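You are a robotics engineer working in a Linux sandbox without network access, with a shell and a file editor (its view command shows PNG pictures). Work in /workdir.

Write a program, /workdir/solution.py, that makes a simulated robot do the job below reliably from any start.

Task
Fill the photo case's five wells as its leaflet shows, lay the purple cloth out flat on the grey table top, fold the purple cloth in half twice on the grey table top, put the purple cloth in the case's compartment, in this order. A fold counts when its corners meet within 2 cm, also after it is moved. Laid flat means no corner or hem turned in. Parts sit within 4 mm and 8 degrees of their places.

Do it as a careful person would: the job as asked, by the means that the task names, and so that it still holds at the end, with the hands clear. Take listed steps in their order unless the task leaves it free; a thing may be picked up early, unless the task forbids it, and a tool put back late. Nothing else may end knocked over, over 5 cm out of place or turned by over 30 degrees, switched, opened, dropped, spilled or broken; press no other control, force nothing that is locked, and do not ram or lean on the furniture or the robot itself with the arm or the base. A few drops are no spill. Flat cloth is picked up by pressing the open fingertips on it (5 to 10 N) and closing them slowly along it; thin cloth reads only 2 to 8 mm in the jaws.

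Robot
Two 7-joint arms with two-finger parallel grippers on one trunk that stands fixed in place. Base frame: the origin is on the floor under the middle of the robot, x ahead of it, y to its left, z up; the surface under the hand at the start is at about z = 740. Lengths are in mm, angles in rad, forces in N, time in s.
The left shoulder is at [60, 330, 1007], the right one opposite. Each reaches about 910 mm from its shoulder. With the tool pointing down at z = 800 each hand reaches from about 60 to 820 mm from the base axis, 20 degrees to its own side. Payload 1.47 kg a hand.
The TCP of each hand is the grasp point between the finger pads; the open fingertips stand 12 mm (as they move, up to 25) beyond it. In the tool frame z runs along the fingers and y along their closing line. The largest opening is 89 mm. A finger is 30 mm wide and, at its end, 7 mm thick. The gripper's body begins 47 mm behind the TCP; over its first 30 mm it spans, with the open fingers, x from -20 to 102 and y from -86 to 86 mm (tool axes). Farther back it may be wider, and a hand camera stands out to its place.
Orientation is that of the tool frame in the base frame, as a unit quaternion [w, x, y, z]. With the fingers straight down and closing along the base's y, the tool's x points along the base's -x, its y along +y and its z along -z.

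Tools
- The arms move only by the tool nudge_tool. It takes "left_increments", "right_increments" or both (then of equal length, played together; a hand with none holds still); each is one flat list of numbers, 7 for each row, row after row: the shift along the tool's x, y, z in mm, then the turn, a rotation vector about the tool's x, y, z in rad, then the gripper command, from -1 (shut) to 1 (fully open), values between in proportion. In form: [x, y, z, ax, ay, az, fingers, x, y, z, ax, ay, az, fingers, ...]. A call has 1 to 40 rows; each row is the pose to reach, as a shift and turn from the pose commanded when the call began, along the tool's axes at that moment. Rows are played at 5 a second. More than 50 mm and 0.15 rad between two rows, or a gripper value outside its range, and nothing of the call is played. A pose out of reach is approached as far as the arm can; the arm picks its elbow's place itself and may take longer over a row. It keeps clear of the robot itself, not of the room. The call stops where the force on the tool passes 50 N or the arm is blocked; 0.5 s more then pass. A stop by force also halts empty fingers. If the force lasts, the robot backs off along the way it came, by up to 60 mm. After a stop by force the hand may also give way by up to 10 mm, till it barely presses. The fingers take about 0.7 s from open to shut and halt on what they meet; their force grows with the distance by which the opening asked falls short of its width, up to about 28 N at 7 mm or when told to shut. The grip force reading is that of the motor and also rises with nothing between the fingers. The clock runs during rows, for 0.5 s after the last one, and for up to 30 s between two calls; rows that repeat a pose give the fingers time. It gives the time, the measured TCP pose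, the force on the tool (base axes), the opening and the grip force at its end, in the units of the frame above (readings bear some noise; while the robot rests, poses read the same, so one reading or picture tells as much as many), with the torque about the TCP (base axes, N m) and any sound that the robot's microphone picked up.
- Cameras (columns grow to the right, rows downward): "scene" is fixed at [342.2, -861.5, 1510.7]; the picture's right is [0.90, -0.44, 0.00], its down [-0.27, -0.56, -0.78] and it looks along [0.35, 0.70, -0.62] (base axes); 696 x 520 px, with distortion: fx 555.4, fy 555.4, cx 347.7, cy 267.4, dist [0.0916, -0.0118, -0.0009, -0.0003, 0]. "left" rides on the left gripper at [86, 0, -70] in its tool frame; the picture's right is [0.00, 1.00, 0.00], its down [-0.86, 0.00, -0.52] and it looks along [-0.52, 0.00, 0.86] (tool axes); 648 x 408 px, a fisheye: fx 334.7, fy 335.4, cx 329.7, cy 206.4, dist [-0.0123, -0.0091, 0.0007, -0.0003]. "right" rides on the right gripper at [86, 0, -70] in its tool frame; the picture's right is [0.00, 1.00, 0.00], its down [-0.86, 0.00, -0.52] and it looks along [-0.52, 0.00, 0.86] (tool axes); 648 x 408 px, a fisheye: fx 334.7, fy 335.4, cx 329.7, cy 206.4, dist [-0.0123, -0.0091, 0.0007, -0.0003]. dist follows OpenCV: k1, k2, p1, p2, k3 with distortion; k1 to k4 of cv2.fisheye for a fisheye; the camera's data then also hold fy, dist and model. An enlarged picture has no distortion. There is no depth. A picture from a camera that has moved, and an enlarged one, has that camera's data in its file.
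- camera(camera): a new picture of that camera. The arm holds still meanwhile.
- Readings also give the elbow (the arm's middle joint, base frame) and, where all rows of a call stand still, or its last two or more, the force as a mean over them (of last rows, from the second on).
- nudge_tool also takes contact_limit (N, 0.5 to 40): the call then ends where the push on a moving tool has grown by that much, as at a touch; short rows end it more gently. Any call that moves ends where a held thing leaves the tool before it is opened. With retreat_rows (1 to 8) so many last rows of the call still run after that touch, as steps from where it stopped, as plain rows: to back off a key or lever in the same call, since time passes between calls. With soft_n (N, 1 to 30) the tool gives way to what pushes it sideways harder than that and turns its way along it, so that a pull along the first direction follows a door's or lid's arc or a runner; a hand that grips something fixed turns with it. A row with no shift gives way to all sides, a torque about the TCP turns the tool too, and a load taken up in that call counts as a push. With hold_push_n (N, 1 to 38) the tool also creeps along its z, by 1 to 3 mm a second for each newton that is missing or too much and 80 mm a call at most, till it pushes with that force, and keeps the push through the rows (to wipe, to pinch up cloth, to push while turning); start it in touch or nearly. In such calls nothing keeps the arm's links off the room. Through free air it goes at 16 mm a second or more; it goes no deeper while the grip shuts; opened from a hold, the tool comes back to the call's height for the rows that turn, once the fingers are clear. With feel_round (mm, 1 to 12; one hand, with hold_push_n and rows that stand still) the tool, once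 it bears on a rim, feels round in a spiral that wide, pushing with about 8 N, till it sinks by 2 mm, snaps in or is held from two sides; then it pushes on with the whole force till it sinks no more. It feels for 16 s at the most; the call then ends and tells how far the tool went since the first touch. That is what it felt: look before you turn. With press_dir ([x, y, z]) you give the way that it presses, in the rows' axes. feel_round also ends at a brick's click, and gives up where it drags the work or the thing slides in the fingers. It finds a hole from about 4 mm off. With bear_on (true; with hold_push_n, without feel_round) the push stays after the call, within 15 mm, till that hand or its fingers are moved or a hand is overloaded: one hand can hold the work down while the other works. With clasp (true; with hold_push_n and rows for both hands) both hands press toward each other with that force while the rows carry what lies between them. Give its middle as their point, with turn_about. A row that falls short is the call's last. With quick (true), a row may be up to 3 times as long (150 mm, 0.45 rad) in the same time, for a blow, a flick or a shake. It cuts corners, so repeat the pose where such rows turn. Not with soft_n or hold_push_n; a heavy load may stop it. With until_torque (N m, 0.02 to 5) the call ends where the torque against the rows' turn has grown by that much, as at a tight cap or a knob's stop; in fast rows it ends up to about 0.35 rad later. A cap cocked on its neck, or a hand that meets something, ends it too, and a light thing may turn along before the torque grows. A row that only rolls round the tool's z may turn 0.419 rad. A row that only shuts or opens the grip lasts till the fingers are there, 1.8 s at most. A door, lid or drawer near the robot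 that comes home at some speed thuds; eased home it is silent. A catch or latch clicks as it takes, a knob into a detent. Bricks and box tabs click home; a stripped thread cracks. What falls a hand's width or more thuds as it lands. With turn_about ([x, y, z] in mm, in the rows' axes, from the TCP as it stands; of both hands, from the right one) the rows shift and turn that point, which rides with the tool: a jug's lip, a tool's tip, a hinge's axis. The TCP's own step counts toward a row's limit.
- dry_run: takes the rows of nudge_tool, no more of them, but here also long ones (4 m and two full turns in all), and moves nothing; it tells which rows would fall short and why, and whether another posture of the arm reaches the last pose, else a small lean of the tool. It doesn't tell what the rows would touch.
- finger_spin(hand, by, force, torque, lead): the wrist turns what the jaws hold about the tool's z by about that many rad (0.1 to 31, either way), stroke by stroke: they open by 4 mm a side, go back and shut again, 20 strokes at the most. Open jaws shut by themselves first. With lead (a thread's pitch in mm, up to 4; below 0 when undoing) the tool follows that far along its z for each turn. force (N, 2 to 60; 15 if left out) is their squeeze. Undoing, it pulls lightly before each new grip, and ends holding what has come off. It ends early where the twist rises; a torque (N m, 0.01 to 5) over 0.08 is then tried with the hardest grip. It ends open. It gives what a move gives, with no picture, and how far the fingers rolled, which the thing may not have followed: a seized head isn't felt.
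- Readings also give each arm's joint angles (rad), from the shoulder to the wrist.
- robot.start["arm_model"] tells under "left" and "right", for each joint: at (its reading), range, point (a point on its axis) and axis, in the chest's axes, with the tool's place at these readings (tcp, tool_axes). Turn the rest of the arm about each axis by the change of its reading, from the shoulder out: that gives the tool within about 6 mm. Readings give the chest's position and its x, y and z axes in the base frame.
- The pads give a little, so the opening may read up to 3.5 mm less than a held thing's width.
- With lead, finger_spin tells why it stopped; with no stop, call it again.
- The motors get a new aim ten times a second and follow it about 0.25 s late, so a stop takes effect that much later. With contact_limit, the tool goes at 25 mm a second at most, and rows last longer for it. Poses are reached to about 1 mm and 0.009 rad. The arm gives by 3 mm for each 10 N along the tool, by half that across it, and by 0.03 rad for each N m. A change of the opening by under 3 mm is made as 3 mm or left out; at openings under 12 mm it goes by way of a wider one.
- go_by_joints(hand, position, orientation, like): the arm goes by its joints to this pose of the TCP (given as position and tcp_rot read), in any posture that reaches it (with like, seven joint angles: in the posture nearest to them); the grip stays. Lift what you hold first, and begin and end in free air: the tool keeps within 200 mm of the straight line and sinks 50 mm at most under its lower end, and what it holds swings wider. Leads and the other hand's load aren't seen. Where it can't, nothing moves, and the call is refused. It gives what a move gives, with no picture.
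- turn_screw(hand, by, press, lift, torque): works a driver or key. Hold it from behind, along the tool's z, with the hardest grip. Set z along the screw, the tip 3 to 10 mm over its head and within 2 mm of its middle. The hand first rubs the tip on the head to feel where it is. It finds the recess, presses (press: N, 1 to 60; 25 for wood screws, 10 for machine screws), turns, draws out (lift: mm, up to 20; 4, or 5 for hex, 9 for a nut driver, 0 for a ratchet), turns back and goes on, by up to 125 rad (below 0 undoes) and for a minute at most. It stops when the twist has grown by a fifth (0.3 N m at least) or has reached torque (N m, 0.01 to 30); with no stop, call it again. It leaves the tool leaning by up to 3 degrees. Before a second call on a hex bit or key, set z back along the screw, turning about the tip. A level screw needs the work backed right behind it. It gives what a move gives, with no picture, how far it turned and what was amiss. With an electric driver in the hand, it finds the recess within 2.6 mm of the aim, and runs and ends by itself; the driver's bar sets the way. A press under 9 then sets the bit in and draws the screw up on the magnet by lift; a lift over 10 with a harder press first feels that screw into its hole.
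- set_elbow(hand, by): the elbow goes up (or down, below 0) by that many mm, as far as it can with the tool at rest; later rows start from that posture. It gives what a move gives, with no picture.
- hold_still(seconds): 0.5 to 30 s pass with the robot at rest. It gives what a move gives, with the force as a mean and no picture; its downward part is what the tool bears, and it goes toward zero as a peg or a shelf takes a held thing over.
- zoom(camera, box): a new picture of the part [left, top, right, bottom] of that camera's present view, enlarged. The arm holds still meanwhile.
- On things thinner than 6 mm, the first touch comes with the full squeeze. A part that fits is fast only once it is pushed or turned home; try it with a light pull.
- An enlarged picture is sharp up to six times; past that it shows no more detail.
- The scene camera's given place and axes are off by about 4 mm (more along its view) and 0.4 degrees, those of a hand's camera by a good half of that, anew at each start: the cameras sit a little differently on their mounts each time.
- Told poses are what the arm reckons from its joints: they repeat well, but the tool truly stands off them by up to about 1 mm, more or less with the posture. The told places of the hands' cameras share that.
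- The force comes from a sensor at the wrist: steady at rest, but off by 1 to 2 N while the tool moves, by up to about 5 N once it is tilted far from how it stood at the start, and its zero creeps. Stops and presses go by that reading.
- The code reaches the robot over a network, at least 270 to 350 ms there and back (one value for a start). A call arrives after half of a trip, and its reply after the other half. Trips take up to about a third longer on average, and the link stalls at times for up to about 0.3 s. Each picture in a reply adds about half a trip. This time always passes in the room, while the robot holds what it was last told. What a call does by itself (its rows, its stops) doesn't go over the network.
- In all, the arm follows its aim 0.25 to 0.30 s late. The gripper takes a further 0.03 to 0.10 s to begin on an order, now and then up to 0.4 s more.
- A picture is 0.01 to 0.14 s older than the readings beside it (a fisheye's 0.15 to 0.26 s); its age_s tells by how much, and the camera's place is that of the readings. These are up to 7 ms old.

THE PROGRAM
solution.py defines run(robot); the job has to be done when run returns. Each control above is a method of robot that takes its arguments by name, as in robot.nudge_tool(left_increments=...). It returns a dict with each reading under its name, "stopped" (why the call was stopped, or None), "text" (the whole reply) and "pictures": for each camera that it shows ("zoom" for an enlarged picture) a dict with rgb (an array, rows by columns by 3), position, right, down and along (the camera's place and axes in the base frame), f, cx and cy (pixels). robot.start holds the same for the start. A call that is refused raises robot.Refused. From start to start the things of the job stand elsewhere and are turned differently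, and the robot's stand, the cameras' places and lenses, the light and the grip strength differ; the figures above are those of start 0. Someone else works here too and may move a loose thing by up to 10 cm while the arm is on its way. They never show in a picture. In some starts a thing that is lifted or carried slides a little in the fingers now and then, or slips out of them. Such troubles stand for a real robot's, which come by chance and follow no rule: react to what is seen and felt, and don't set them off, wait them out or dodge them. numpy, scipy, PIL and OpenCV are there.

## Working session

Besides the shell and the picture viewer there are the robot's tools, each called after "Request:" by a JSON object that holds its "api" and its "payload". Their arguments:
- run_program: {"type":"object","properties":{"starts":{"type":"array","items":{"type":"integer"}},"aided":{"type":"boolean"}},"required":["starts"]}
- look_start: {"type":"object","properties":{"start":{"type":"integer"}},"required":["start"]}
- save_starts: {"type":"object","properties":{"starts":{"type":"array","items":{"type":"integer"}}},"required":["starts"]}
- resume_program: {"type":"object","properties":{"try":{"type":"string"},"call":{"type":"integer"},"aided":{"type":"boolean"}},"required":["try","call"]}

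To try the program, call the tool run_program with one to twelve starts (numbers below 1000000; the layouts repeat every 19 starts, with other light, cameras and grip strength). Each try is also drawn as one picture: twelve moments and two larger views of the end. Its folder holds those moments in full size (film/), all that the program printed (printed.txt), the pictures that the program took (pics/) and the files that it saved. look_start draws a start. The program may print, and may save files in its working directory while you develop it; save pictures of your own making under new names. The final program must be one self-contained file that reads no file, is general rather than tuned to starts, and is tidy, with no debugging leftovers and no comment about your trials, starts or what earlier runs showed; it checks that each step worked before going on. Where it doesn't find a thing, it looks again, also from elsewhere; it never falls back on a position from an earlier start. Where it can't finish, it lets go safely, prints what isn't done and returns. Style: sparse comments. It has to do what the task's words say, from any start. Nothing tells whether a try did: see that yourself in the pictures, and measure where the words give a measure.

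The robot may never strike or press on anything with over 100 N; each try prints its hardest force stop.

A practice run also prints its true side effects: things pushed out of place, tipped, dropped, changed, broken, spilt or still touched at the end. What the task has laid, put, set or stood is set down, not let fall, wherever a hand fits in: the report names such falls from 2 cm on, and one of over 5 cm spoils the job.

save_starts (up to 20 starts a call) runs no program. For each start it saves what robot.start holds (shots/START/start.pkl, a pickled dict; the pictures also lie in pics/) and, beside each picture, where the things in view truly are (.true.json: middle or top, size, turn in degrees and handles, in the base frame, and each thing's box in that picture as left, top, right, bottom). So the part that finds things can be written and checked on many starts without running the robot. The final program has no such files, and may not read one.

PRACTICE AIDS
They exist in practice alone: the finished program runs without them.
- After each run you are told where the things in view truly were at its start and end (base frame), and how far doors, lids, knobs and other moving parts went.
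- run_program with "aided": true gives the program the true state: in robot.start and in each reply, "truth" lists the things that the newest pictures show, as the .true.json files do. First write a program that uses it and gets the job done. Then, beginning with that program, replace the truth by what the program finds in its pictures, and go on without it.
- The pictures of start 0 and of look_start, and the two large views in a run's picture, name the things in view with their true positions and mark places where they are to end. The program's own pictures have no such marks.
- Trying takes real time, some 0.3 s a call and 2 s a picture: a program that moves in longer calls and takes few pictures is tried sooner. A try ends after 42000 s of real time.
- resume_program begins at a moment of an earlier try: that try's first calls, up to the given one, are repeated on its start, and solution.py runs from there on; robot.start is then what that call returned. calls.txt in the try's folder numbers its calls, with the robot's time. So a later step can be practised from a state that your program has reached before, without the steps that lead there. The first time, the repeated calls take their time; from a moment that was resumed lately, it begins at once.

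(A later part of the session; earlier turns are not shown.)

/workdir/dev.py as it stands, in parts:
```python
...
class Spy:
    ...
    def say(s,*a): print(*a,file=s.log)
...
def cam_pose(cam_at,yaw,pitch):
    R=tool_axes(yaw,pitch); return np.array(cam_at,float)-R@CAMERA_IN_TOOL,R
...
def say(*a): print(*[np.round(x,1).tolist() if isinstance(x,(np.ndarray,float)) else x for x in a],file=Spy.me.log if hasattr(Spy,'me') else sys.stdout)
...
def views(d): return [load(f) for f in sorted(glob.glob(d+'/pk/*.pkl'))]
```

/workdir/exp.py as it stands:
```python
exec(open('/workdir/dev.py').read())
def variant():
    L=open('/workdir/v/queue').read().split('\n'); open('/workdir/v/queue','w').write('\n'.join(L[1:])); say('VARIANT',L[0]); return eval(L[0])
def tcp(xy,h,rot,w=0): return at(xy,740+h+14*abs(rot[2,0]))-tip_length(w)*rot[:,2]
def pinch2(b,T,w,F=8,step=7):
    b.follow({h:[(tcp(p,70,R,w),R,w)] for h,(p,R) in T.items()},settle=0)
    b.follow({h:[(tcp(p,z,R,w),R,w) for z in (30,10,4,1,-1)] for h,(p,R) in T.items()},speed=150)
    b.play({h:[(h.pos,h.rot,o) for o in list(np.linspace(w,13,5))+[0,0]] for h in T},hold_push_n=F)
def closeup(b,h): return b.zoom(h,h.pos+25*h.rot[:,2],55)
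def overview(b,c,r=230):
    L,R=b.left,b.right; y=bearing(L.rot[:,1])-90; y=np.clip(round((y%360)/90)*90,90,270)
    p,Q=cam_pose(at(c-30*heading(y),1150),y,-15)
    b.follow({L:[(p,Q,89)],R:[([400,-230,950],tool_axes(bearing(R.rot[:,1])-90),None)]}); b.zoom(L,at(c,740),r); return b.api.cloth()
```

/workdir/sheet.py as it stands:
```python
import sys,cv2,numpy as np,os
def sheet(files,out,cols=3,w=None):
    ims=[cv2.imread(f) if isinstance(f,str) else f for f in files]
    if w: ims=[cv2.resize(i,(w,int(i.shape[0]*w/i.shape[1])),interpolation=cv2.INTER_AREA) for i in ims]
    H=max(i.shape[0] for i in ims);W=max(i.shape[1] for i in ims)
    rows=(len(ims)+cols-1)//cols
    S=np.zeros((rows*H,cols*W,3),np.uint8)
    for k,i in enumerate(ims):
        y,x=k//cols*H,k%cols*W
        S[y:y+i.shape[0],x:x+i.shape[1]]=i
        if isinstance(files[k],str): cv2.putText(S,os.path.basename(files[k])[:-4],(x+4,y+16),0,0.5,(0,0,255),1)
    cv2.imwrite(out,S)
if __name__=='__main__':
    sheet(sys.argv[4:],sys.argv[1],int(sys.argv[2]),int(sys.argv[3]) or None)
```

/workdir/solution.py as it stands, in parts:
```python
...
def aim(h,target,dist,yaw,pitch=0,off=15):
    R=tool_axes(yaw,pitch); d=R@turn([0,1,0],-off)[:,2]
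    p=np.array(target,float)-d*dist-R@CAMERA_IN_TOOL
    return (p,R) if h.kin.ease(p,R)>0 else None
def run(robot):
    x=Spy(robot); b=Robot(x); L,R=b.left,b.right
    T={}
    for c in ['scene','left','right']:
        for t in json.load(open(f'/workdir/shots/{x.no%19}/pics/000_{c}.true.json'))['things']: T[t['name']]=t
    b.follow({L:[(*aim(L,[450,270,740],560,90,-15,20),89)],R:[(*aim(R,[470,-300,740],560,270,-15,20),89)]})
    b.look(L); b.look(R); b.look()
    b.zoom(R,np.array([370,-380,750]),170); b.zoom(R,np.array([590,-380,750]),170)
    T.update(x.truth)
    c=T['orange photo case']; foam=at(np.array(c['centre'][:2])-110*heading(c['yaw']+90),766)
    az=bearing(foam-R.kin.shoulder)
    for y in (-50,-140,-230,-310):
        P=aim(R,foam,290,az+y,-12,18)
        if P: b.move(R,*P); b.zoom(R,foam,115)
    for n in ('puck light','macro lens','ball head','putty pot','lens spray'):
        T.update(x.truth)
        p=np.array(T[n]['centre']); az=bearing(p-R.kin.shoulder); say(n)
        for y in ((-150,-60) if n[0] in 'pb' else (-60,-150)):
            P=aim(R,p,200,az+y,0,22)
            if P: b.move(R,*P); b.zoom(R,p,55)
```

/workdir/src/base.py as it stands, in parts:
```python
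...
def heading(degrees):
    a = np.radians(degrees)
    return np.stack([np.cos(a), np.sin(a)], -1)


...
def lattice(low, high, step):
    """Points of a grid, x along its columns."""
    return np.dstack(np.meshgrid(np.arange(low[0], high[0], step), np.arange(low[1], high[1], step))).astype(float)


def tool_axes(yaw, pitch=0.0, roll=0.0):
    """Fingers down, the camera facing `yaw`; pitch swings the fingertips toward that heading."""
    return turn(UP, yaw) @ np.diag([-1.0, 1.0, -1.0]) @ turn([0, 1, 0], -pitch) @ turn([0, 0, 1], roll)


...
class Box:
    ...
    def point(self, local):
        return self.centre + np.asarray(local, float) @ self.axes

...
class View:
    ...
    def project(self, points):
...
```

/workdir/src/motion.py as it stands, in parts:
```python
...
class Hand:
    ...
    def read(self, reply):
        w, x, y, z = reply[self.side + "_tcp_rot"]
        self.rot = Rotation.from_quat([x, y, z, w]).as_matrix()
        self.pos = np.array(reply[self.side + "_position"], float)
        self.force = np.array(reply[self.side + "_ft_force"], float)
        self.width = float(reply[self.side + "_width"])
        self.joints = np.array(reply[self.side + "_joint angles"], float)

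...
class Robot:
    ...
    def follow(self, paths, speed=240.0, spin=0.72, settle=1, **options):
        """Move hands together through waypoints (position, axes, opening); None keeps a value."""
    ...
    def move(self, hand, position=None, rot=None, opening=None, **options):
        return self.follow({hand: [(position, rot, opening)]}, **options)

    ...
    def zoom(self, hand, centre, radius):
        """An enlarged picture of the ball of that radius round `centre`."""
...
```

View /workdir/v/a.png

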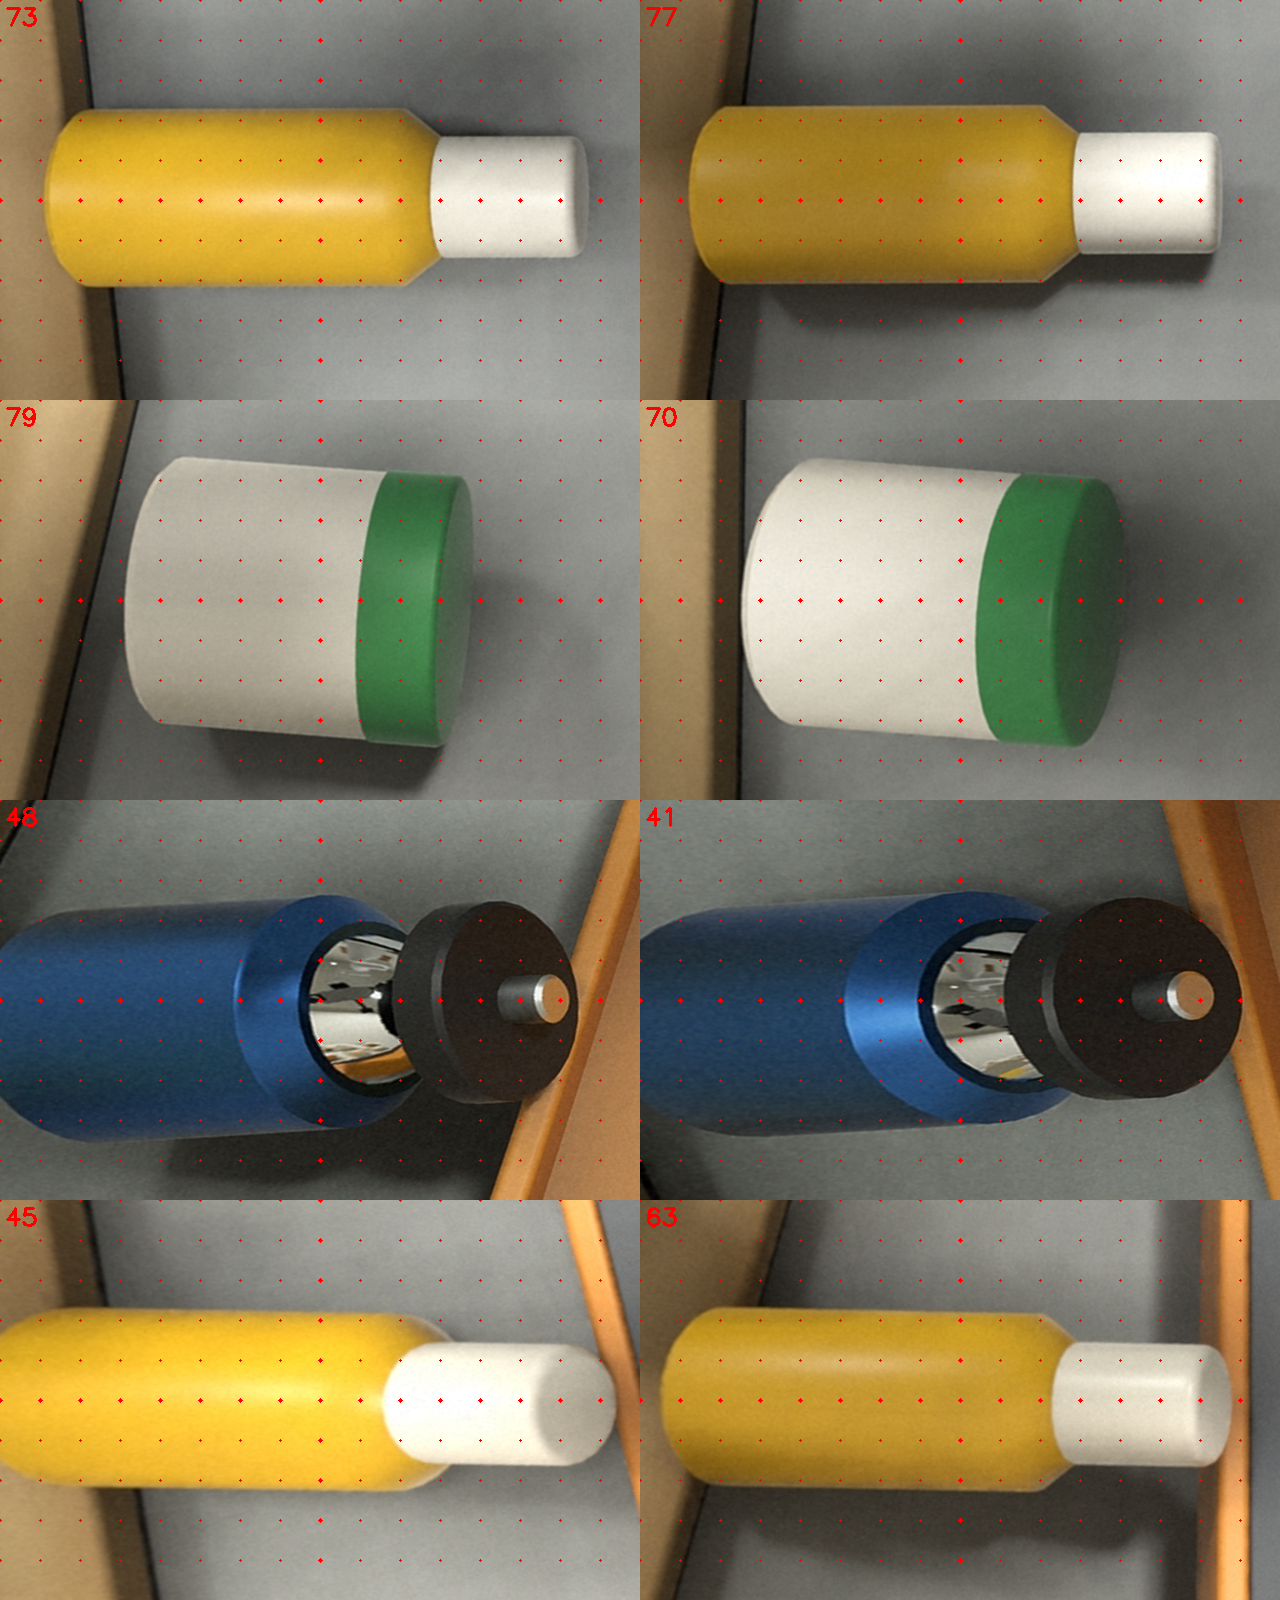

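```bash
cd /workdir
python3 - <<'E'
s=open('solution.py').read()
s=s.replace("    for n in ('puck light'","""    for y,k in ((-250,55),(-70,-55)):
        q=foam+at(k*heading(c['yaw']),0); P=aim(R,q,170,az+y,0,24)
        if P: b.move(R,*P); b.zoom(R,q,70)
    for n in ('puck light'""")
s+="""    if x.no==32:
        cs=Box(c['centre'],c['yaw']+90,336,216); Q=tool_axes(270)
        for loc,z in (((-108,68),748),((-100,28),764),((56,0),745),((0,135),740)):
            p=cs.point(loc); b.follow({R:[(at(R.pos,880),None,0),(at(p,880),Q,0),(at(p,z+25+12),Q,0)]})
            b.move(R,at(p,z+25-8),speed=6,contact_limit=3); x.hold_still(seconds=0.5); say(loc,R.pos,R.force)
        b.move(R,at(R.pos,900))
        for y,w in ((180,89),(270,89),(270,40),(270,0)):
            b.follow({R:[([450,-200,1000],tool_axes(y),w)],L:[(*cam_pose([450,330,1090],270,59),89)]}); b.zoom(L,np.array([450,-200,1100]),170)
"""
open('solution.py','w').write(s)
E
```

```text
(no output)
```

Request:
{"api": "run_program", "payload": {"starts": [29,30,31,32,33,34,35,36,37], "aided": true}}

```text
start 29: the program ran to its end; ended at 62 s after 39 calls; force stops 0; side effects: none; picture: runs/016_start29/film.png
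truly, at the start (base frame, mm): orange photo case middle [591.0, -153.0, 753.0], turned 4.0 degrees; puck light middle [573.0, -442.0, 765.0], turned -121.0 degrees; macro lens middle [329.0, -397.0, 768.0], turned -96.0 degrees; ball head middle [392.0, -403.0, 777.0], turned -96.0 degrees; putty pot middle [504.0, -414.0, 767.0], turned -96.0 degrees; lens spray middle [447.0, -409.0, 780.0], turned -96.0 degrees; purple cloth middle [421.0, -7.0, 762.0], its own corners [[401.0, 100.0, 741.0], [488.0, 17.0, 741.0], [364.0, -54.0, 741.0], [450.0, -75.0, 767.0]], 20% lying open; grey table top top [649.0, -60.0, 740.0], turned 90.0 degrees; case's compartment top [588.0, -97.0, 745.0], turned 4.0 degrees; narrow plywood board middle [460.0, -410.0, 744.0], turned -96.0 degrees
truly, at the end (base frame, mm): orange photo case middle [591.0, -153.0, 753.0], turned 4.0 degrees; puck light middle [573.0, -442.0, 765.0], turned -121.0 degrees; macro lens middle [329.0, -397.0, 768.0], turned -96.0 degrees; ball head middle [392.0, -403.0, 777.0], turned -96.0 degrees; putty pot middle [504.0, -414.0, 767.0], turned -96.0 degrees; lens spray middle [447.0, -409.0, 780.0], turned -96.0 degrees; purple cloth middle [421.0, -7.0, 762.0], its own corners [[401.0, 100.0, 741.0], [488.0, 17.0, 741.0], [364.0, -54.0, 741.0], [450.0, -75.0, 767.0]], 20% lying open; grey table top top [649.0, -60.0, 740.0], turned 90.0 degrees; case's compartment top [588.0, -97.0, 745.0], turned 4.0 degrees; narrow plywood board middle [460.0, -410.0, 744.0], turned -96.0 degrees; cross coupler middle [595.0, -585.0, 753.0], turned -45.0 degrees; nylon spacer middle [690.0, -580.0, 758.0], turned -90.0 degrees; teal gear motor middle [595.0, -686.0, 758.0], turned -90.0 degrees; nylon spacer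 middle [690.0, -610.0, 758.0], turned -90.0 degrees; pin rack middle [690.0, -625.0, 747.0], turned -90.0 degrees; brass thumb nut middle [690.0, -640.0, 754.0], turned -90.0 degrees

start 30: the program ran to its end; ended at 65 s after 39 calls; force stops 0; side effects: none; picture: runs/016_start30/film.png
truly, at the start (base frame, mm): orange photo case middle [492.0, -174.0, 753.0], turned -68.0 degrees; puck light middle [579.0, -443.0, 765.0], turned -8.0 degrees; macro lens middle [327.0, -437.0, 768.0], turned -85.0 degrees; ball head middle [391.0, -431.0, 777.0], turned -85.0 degrees; putty pot middle [503.0, -420.0, 767.0], turned -85.0 degrees; lens spray middle [449.0, -354.0, 751.0], turned -175.0 degrees; purple cloth middle [435.0, 158.0, 758.0], its own corners [[469.0, 264.0, 741.0], [489.0, 133.0, 741.0], [365.0, 131.0, 757.0], [344.0, 148.0, 741.0]], 25% lying open; grey table top top [649.0, -60.0, 740.0], turned 90.0 degrees; case's compartment top [544.0, -153.0, 745.0], turned -68.0 degrees; narrow plywood board middle [459.0, -425.0, 744.0], turned -85.0 degrees
truly, at the end (base frame, mm): orange photo case middle [492.0, -174.0, 753.0], turned -68.0 degrees; puck light middle [579.0, -443.0, 765.0], turned -8.0 degrees; macro lens middle [327.0, -437.0, 768.0], turned -85.0 degrees; ball head middle [391.0, -431.0, 777.0], turned -85.0 degrees; putty pot middle [503.0, -420.0, 767.0], turned -85.0 degrees; lens spray middle [449.0, -354.0, 751.0], turned -175.0 degrees; purple cloth middle [435.0, 158.0, 758.0], its own corners [[469.0, 264.0, 741.0], [489.0, 133.0, 741.0], [365.0, 131.0, 757.0], [344.0, 148.0, 741.0]], 25% lying open; grey table top top [649.0, -60.0, 740.0], turned 90.0 degrees; case's compartment top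 [544.0, -153.0, 745.0], turned -68.0 degrees; narrow plywood board middle [459.0, -425.0, 744.0], turned -85.0 degrees; cross coupler middle [595.0, -585.0, 753.0], turned -45.0 degrees; nylon spacer middle [690.0, -580.0, 758.0], turned -90.0 degrees; nylon spacer middle [690.0, -610.0, 758.0], turned -90.0 degrees; teal gear motor middle [595.0, -686.0, 758.0], turned -90.0 degrees; pin rack middle [690.0, -625.0, 747.0], turned -90.0 degrees; brass thumb nut middle [690.0, -640.0, 754.0], turned -90.0 degrees

start 31: the program ran to its end; ended at 64 s after 39 calls; force stops 0; side effects: none; picture: runs/016_start31/film.png
truly, at the start (base frame, mm): orange photo case middle [577.0, -225.0, 753.0], turned -87.0 degrees; puck light middle [574.0, -439.0, 765.0], turned -93.0 degrees; macro lens middle [325.0, -426.0, 768.0], turned -93.0 degrees; ball head middle [392.0, -359.0, 754.0], turned 61.0 degrees; putty pot middle [511.0, -459.0, 767.0], turned -149.0 degrees; lens spray middle [453.0, -441.0, 780.0], turned 13.0 degrees; purple cloth middle [387.0, 87.0, 759.0], its own corners [[386.0, 209.0, 741.0], [445.0, 94.0, 741.0], [340.0, 42.0, 763.0], [365.0, -2.0, 762.0]], 22% lying open; grey table top top [649.0, -60.0, 740.0], turned 90.0 degrees; case's compartment top [633.0, -222.0, 745.0], turned -87.0 degrees; narrow plywood board middle [456.0, -433.0, 744.0], turned -93.0 degrees; cross coupler middle [595.0, -585.0, 753.0], turned -45.0 degrees; nylon spacer middle [690.0, -580.0, 758.0], turned -90.0 degrees
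truly, at the end (base frame, mm): orange photo case middle [577.0, -225.0, 753.0], turned -87.0 degrees; puck light middle [574.0, -439.0, 765.0], turned -93.0 degrees; macro lens middle [325.0, -426.0, 768.0], turned -93.0 degrees; ball head middle [392.0, -359.0, 754.0], turned 61.0 degrees; putty pot middle [511.0, -459.0, 767.0], turned -149.0 degrees; lens spray middle [453.0, -441.0, 780.0], turned 13.0 degrees; purple cloth middle [387.0, 87.0, 759.0], its own corners [[386.0, 209.0, 741.0], [445.0, 94.0, 741.0], [340.0, 42.0, 763.0], [365.0, -2.0, 762.0]], 22% lying open; grey table top top [649.0, -60.0, 740.0], turned 90.0 degrees; case's compartment top [633.0, -222.0, 745.0], turned -87.0 degrees; narrow plywood board middle [456.0, -433.0, 744.0], turned -93.0 degrees; cross coupler middle [595.0, -585.0, 753.0], turned -45.0 degrees; nylon spacer middle [690.0, -580.0, 758.0], turned -90.0 degrees; teal gear motor middle [595.0, -686.0, 758.0], turned -90.0 degrees; nylon spacer middle [690.0, -610.0, 758.0], turned -90.0 degrees; pin rack middle [690.0, -625.0, 747.0], turned -90.0 degrees; brass thumb nut middle [690.0, -640.0, 754.0], turned -90.0 degrees

start 32: the program ran to its end; ended at 114 s after 61 calls; force stops 0; side effects: none; picture: runs/016_start32/film.png
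truly, at the start (base frame, mm): orange photo case middle [437.0, -180.0, 753.0], turned -95.0 degrees; puck light middle [522.0, -393.0, 765.0], turned -111.0 degrees; macro lens middle [273.0, -375.0, 768.0], turned -90.0 degrees; ball head middle [337.0, -375.0, 777.0], turned -90.0 degrees; putty pot middle [448.0, -403.0, 767.0], turned -139.0 degrees; lens spray middle [362.0, -307.0, 762.0], turned -140.0 degrees; purple cloth middle [389.0, 92.0, 757.0], its own corners [[389.0, 211.0, 741.0], [443.0, 95.0, 741.0], [311.0, -6.0, 789.0], [334.0, 15.0, 753.0]], 22% lying open; grey table top top [599.0, -10.0, 740.0], turned 90.0 degrees; case's compartment top [493.0, -184.0, 745.0], turned -95.0 degrees; narrow plywood board middle [405.0, -375.0, 744.0], turned -90.0 degrees; cross coupler middle [545.0, -535.0, 753.0], turned -45.0 degrees; nylon spacer middle [640.0, -530.0, 758.0], turned -90.0 degrees; photo kit leaflet middle [835.0, -172.0, 873.0], turned -77.0 degrees; nylon spacer middle [640.0, -560.0, 758.0], turned -90.0 degrees; roller post middle [715.0, -508.0, 760.0], turned -90.0 degrees
truly, at the end (base frame, mm): orange photo case middle [437.0, -180.0, 753.0], turned -95.0 degrees; puck light middle [522.0, -393.0, 765.0], turned -111.0 degrees; macro lens middle [273.0, -375.0, 768.0], turned -90.0 degrees; ball head middle [337.0, -375.0, 777.0], turned -90.0 degrees; putty pot middle [448.0, -403.0, 767.0], turned -139.0 degrees; lens spray middle [364.0, -305.0, 763.0], turned -142.0 degrees; purple cloth middle [389.0, 92.0, 757.0], its own corners [[389.0, 211.0, 741.0], [443.0, 95.0, 741.0], [311.0, -6.0, 789.0], [334.0, 15.0, 753.0]], 22% lying open; grey table top top [599.0, -10.0, 740.0], turned 90.0 degrees; case's compartment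 top [493.0, -184.0, 745.0], turned -95.0 degrees; narrow plywood board middle [405.0, -375.0, 744.0], turned -90.0 degrees; photo kit leaflet middle [835.0, -172.0, 873.0], turned -77.0 degrees; cross coupler middle [545.0, -535.0, 753.0], turned -45.0 degrees

start 33: the program ran to its end; ended at 64 s after 39 calls; force stops 0; side effects: none; picture: runs/016_start33/film.png
truly, at the start (base frame, mm): orange photo case middle [416.0, -238.0, 753.0], turned -91.0 degrees; puck light middle [525.0, -450.0, 765.0], turned -90.0 degrees; macro lens middle [273.0, -425.0, 768.0], turned -90.0 degrees; ball head middle [337.0, -425.0, 777.0], turned -90.0 degrees; putty pot middle [462.0, -397.0, 767.0], turned 8.0 degrees; lens spray middle [392.0, -425.0, 780.0], turned -90.0 degrees; purple cloth middle [358.0, 99.0, 761.0], its own corners [[374.0, 207.0, 741.0], [427.0, 87.0, 741.0], [259.0, -32.0, 764.0], [297.0, 83.0, 741.0]], 22% lying open; grey table top top [599.0, -60.0, 740.0], turned 90.0 degrees; case's compartment top [472.0, -239.0, 745.0], turned -91.0 degrees; narrow plywood board middle [405.0, -425.0, 744.0], turned -90.0 degrees
truly, at the end (base frame, mm): orange photo case middle [416.0, -238.0, 753.0], turned -91.0 degrees; puck light middle [525.0, -450.0, 765.0], turned -90.0 degrees; macro lens middle [273.0, -425.0, 768.0], turned -90.0 degrees; ball head middle [337.0, -425.0, 777.0], turned -90.0 degrees; putty pot middle [462.0, -397.0, 767.0], turned 8.0 degrees; lens spray middle [392.0, -425.0, 780.0], turned -90.0 degrees; purple cloth middle [358.0, 99.0, 761.0], its own corners [[374.0, 207.0, 741.0], [427.0, 87.0, 741.0], [259.0, -32.0, 764.0], [297.0, 83.0, 741.0]], 22% lying open; grey table top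 top [599.0, -60.0, 740.0], turned 90.0 degrees; case's compartment top [472.0, -239.0, 745.0], turned -91.0 degrees; narrow plywood board middle [405.0, -425.0, 744.0], turned -90.0 degrees; cross coupler middle [545.0, -585.0, 753.0], turned -45.0 degrees; nylon spacer middle [640.0, -580.0, 758.0], turned -90.0 degrees; teal gear motor middle [545.0, -686.0, 758.0], turned -90.0 degrees; nylon spacer middle [640.0, -610.0, 758.0], turned -90.0 degrees; pin rack middle [640.0, -625.0, 747.0], turned -90.0 degrees; brass thumb nut middle [640.0, -640.0, 754.0], turned -90.0 degrees

start 34: the program ran to its end; ended at 64 s after 39 calls; force stops 0; side effects: none; picture: runs/016_start34/film.png
truly, at the start (base frame, mm): orange photo case middle [464.0, -128.0, 753.0], turned 73.0 degrees; puck light middle [507.0, -393.0, 765.0], turned 83.0 degrees; macro lens middle [275.0, -355.0, 768.0], turned -94.0 degrees; ball head middle [338.0, -359.0, 777.0], turned -94.0 degrees; putty pot middle [435.0, -331.0, 767.0], turned 94.0 degrees; lens spray middle [400.0, -385.0, 780.0], turned -83.0 degrees; purple cloth middle [334.0, 171.0, 757.0], its own corners [[360.0, 288.0, 741.0], [392.0, 157.0, 740.0], [214.0, 107.0, 767.0], [235.0, 119.0, 741.0]], 27% lying open; grey table top top [598.0, -10.0, 740.0], turned 90.0 degrees; case's compartment top [411.0, -112.0, 745.0], turned 73.0 degrees; narrow plywood board middle [406.0, -364.0, 744.0], turned -94.0 degrees; nylon spacer middle [640.0, -530.0, 758.0], turned -90.0 degrees; cross coupler middle [545.0, -535.0, 753.0], turned -45.0 degrees; roller post middle [715.0, -508.0, 760.0], turned -90.0 degrees; nylon spacer middle [640.0, -560.0, 758.0], turned -90.0 degrees; pin rack middle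 [640.0, -575.0, 747.0], turned -90.0 degrees; roller post middle [715.0, -556.0, 760.0], turned -90.0 degrees
truly, at the end (base frame, mm): orange photo case middle [464.0, -128.0, 753.0], turned 73.0 degrees; puck light middle [507.0, -393.0, 765.0], turned 83.0 degrees; macro lens middle [275.0, -355.0, 768.0], turned -94.0 degrees; ball head middle [338.0, -359.0, 777.0], turned -94.0 degrees; putty pot middle [435.0, -331.0, 767.0], turned 94.0 degrees; lens spray middle [400.0, -385.0, 780.0], turned -83.0 degrees; purple cloth middle [334.0, 171.0, 757.0], its own corners [[360.0, 288.0, 741.0], [392.0, 157.0, 740.0], [214.0, 107.0, 767.0], [235.0, 119.0, 741.0]], 27% lying open; grey table top top [598.0, -10.0, 740.0], turned 90.0 degrees; case's compartment top [411.0, -112.0, 745.0], turned 73.0 degrees; narrow plywood board middle [406.0, -364.0, 744.0], turned -94.0 degrees; cross coupler middle [545.0, -535.0, 753.0], turned -45.0 degrees; nylon spacer middle [640.0, -530.0, 758.0], turned -90.0 degrees; teal gear motor middle [545.0, -636.0, 758.0], turned -90.0 degrees; nylon spacer middle [640.0, -560.0, 758.0], turned -90.0 degrees; pin rack middle [640.0, -575.0, 747.0], turned -90.0 degrees; brass thumb nut middle [640.0, -590.0, 754.0], turned -90.0 degrees

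start 35: the program ran to its end; ended at 65 s after 39 calls; force stops 0; side effects: none; picture: runs/016_start35/film.png
truly, at the start (base frame, mm): orange photo case middle [555.0, -127.0, 753.0], turned -6.0 degrees; puck light middle [572.0, -394.0, 765.0], turned -95.0 degrees; macro lens middle [323.0, -372.0, 768.0], turned -95.0 degrees; ball head middle [379.0, -342.0, 777.0], turned -60.0 degrees; putty pot middle [498.0, -388.0, 767.0], turned -95.0 degrees; lens spray middle [432.0, -392.0, 780.0], turned -73.0 degrees; purple cloth middle [402.0, 188.0, 758.0], its own corners [[429.0, 295.0, 741.0], [469.0, 169.0, 742.0], [283.0, 91.0, 741.0], [383.0, 119.0, 768.0]], 21% lying open; grey table top top [649.0, -10.0, 740.0], turned 90.0 degrees; case's compartment top [561.0, -72.0, 745.0], turned -6.0 degrees; narrow plywood board middle [455.0, -384.0, 744.0], turned -95.0 degrees; cross coupler middle [595.0, -535.0, 753.0], turned -45.0 degrees; nylon spacer middle [690.0, -530.0, 758.0], turned -90.0 degrees
truly, at the end (base frame, mm): orange photo case middle [555.0, -127.0, 753.0], turned -6.0 degrees; puck light middle [572.0, -394.0, 765.0], turned -95.0 degrees; macro lens middle [323.0, -372.0, 768.0], turned -95.0 degrees; ball head middle [379.0, -342.0, 777.0], turned -60.0 degrees; putty pot middle [498.0, -388.0, 767.0], turned -95.0 degrees; lens spray middle [432.0, -392.0, 780.0], turned -73.0 degrees; purple cloth middle [402.0, 188.0, 758.0], its own corners [[429.0, 295.0, 741.0], [469.0, 169.0, 742.0], [283.0, 91.0, 741.0], [383.0, 119.0, 768.0]], 21% lying open; grey table top top [649.0, -10.0, 740.0], turned 90.0 degrees; case's compartment top [561.0, -72.0, 745.0], turned -6.0 degrees; narrow plywood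 board middle [455.0, -384.0, 744.0], turned -95.0 degrees; cross coupler middle [595.0, -535.0, 753.0], turned -45.0 degrees; teal gear motor middle [595.0, -636.0, 758.0], turned -90.0 degrees; nylon spacer middle [690.0, -530.0, 758.0], turned -90.0 degrees; nylon spacer middle [690.0, -560.0, 758.0], turned -90.0 degrees; pin rack middle [690.0, -575.0, 747.0], turned -90.0 degrees; brass thumb nut middle [690.0, -590.0, 754.0], turned -90.0 degrees

start 36: the program ran to its end; ended at 66 s after 39 calls; force stops 0; side effects: none; picture: runs/016_start36/film.png
truly, at the start (base frame, mm): orange photo case middle [557.0, -100.0, 753.0], turned -78.0 degrees; puck light middle [578.0, -294.0, 765.0], turned 83.0 degrees; macro lens middle [323.0, -325.0, 768.0], turned -90.0 degrees; ball head middle [387.0, -325.0, 777.0], turned -90.0 degrees; putty pot middle [442.0, -264.0, 756.0], turned -174.0 degrees; lens spray middle [472.0, -341.0, 780.0], turned -49.0 degrees; purple cloth middle [453.0, 97.0, 759.0], its own corners [[447.0, 213.0, 741.0], [514.0, 94.0, 742.0], [367.0, -1.0, 741.0], [404.0, 4.0, 796.0]], 22% lying open; grey table top top [648.0, 40.0, 740.0], turned 90.0 degrees; case's compartment top [612.0, -88.0, 745.0], turned -78.0 degrees; narrow plywood board middle [455.0, -325.0, 744.0], turned -90.0 degrees
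truly, at the end (base frame, mm): orange photo case middle [557.0, -100.0, 753.0], turned -78.0 degrees; puck light middle [578.0, -294.0, 765.0], turned 83.0 degrees; macro lens middle [323.0, -325.0, 768.0], turned -90.0 degrees; ball head middle [387.0, -325.0, 777.0], turned -90.0 degrees; putty pot middle [442.0, -264.0, 756.0], turned -174.0 degrees; lens spray middle [472.0, -341.0, 780.0], turned -49.0 degrees; purple cloth middle [453.0, 97.0, 759.0], its own corners [[447.0, 213.0, 741.0], [514.0, 94.0, 742.0], [367.0, -1.0, 741.0], [404.0, 4.0, 796.0]], 22% lying open; grey table top top [648.0, 40.0, 740.0], turned 90.0 degrees; case's compartment top [612.0, -88.0, 745.0], turned -78.0 degrees; narrow plywood board middle [455.0, -325.0, 744.0], turned -90.0 degrees; cross coupler middle [595.0, -485.0, 753.0], turned -45.0 degrees; nylon spacer middle [690.0, -480.0, 758.0], turned -90.0 degrees; teal gear motor middle [595.0, -586.0, 758.0], turned -90.0 degrees; nylon spacer middle [690.0, -510.0, 758.0], turned -90.0 degrees; pin rack middle [690.0, -525.0, 747.0], turned -90.0 degrees; brass thumb nut middle [690.0, -540.0, 754.0], turned -90.0 degrees

start 37: the program ran to its end; ended at 65 s after 39 calls; force stops 0; side effects: none; picture: runs/016_start37/film.png
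truly, at the start (base frame, mm): orange photo case middle [560.0, -205.0, 753.0], turned -80.0 degrees; puck light middle [673.0, -425.0, 765.0], turned -90.0 degrees; macro lens middle [423.0, -425.0, 768.0], turned -90.0 degrees; ball head middle [503.0, -445.0, 777.0], turned -176.0 degrees; putty pot middle [599.0, -436.0, 767.0], turned -134.0 degrees; lens spray middle [525.0, -399.0, 780.0], turned -179.0 degrees; purple cloth middle [487.0, 62.0, 758.0], its own corners [[499.0, 198.0, 741.0], [534.0, 68.0, 741.0], [380.0, 5.0, 761.0], [390.0, 9.0, 741.0]], 23% lying open; grey table top top [749.0, -60.0, 740.0], turned 90.0 degrees; case's compartment top [616.0, -196.0, 745.0], turned -80.0 degrees; narrow plywood board middle [555.0, -425.0, 744.0], turned -90.0 degrees; cross coupler middle [695.0, -585.0, 753.0], turned -45.0 degrees
truly, at the end (base frame, mm): orange photo case middle [560.0, -205.0, 753.0], turned -80.0 degrees; puck light middle [673.0, -425.0, 765.0], turned -90.0 degrees; macro lens middle [423.0, -425.0, 768.0], turned -90.0 degrees; ball head middle [503.0, -445.0, 777.0], turned -176.0 degrees; putty pot middle [599.0, -436.0, 767.0], turned -134.0 degrees; lens spray middle [525.0, -399.0, 780.0], turned -179.0 degrees; purple cloth middle [487.0, 62.0, 758.0], its own corners [[499.0, 198.0, 741.0], [534.0, 68.0, 741.0], [380.0, 5.0, 761.0], [390.0, 9.0, 741.0]], 23% lying open; grey table top top [749.0, -60.0, 740.0], turned 90.0 degrees; case's compartment top [616.0, -196.0, 745.0], turned -80.0 degrees; narrow plywood board middle [555.0, -425.0, 744.0], turned -90.0 degrees; cross coupler middle [695.0, -585.0, 753.0], turned -45.0 degrees; nylon spacer middle [790.0, -580.0, 758.0], turned -90.0 degrees; teal gear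 motor middle [695.0, -686.0, 758.0], turned -90.0 degrees; nylon spacer middle [790.0, -610.0, 758.0], turned -90.0 degrees; pin rack middle [790.0, -625.0, 747.0], turned -90.0 degrees; brass thumb nut middle [790.0, -640.0, 754.0], turned -90.0 degrees
```

```bash
cd /workdir && grep '^(' runs/016_start32/log.txt; grep -h contact runs/016_start32/log.txt | head -1; cat > t5.py <<'E'
exec(open('dev.py').read())
from sheet import sheet
ims=[]
for v in views('runs/016_start32')[-4:]:
    g=lattice((-130,-270),(130,40),0.5); P=np.dstack([450-g[...,0],np.full(g.shape[:2],-200),1000-g[...,1]])
    im=cv2.remap(v.rgb,v.project(P).astype(np.float32),None,cv2.INTER_CUBIC)[:,:,::-1]; im=np.uint8(255*(im/255)**0.6).copy()
    for k in range(20,520,40):
        for j in range(20,620,40): cv2.circle(im,(k,j),2 if (k==260 or j==540) else 1,(0,0,255),-1)
    ims.append(im)
sheet(ims,'v/a.png',4)
E
python3 t5.py
```

```text
(-108, 68) [335.6, -102.2, 776.0] [0.4, -0.1, 0.5]
(-100, 28) [340.1, -143.6, 790.3] [0.2, -0.1, 1.5]
(56, 0) [493.1, -185.3, 769.1] [0.4, -0.1, 0.3]
(0, 135) [448.1, -44.7, 764.2] [0.6, 0.0, 0.7]
[41] {right: 18, contact_limit: 3} real=7.0/142 t=72.7 R[335.6,-102.2,776.0] F[0.4,-0.1,0.5] w0.0 q[0.2,0.0,0.5,2.7,-0.0,0.4,-0.8] !! ["stopped in row 10 (right hand): the force on the tool changed by as much as was asked; the commanded pose now lies on the row's line, as far along as the tool got"]
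```

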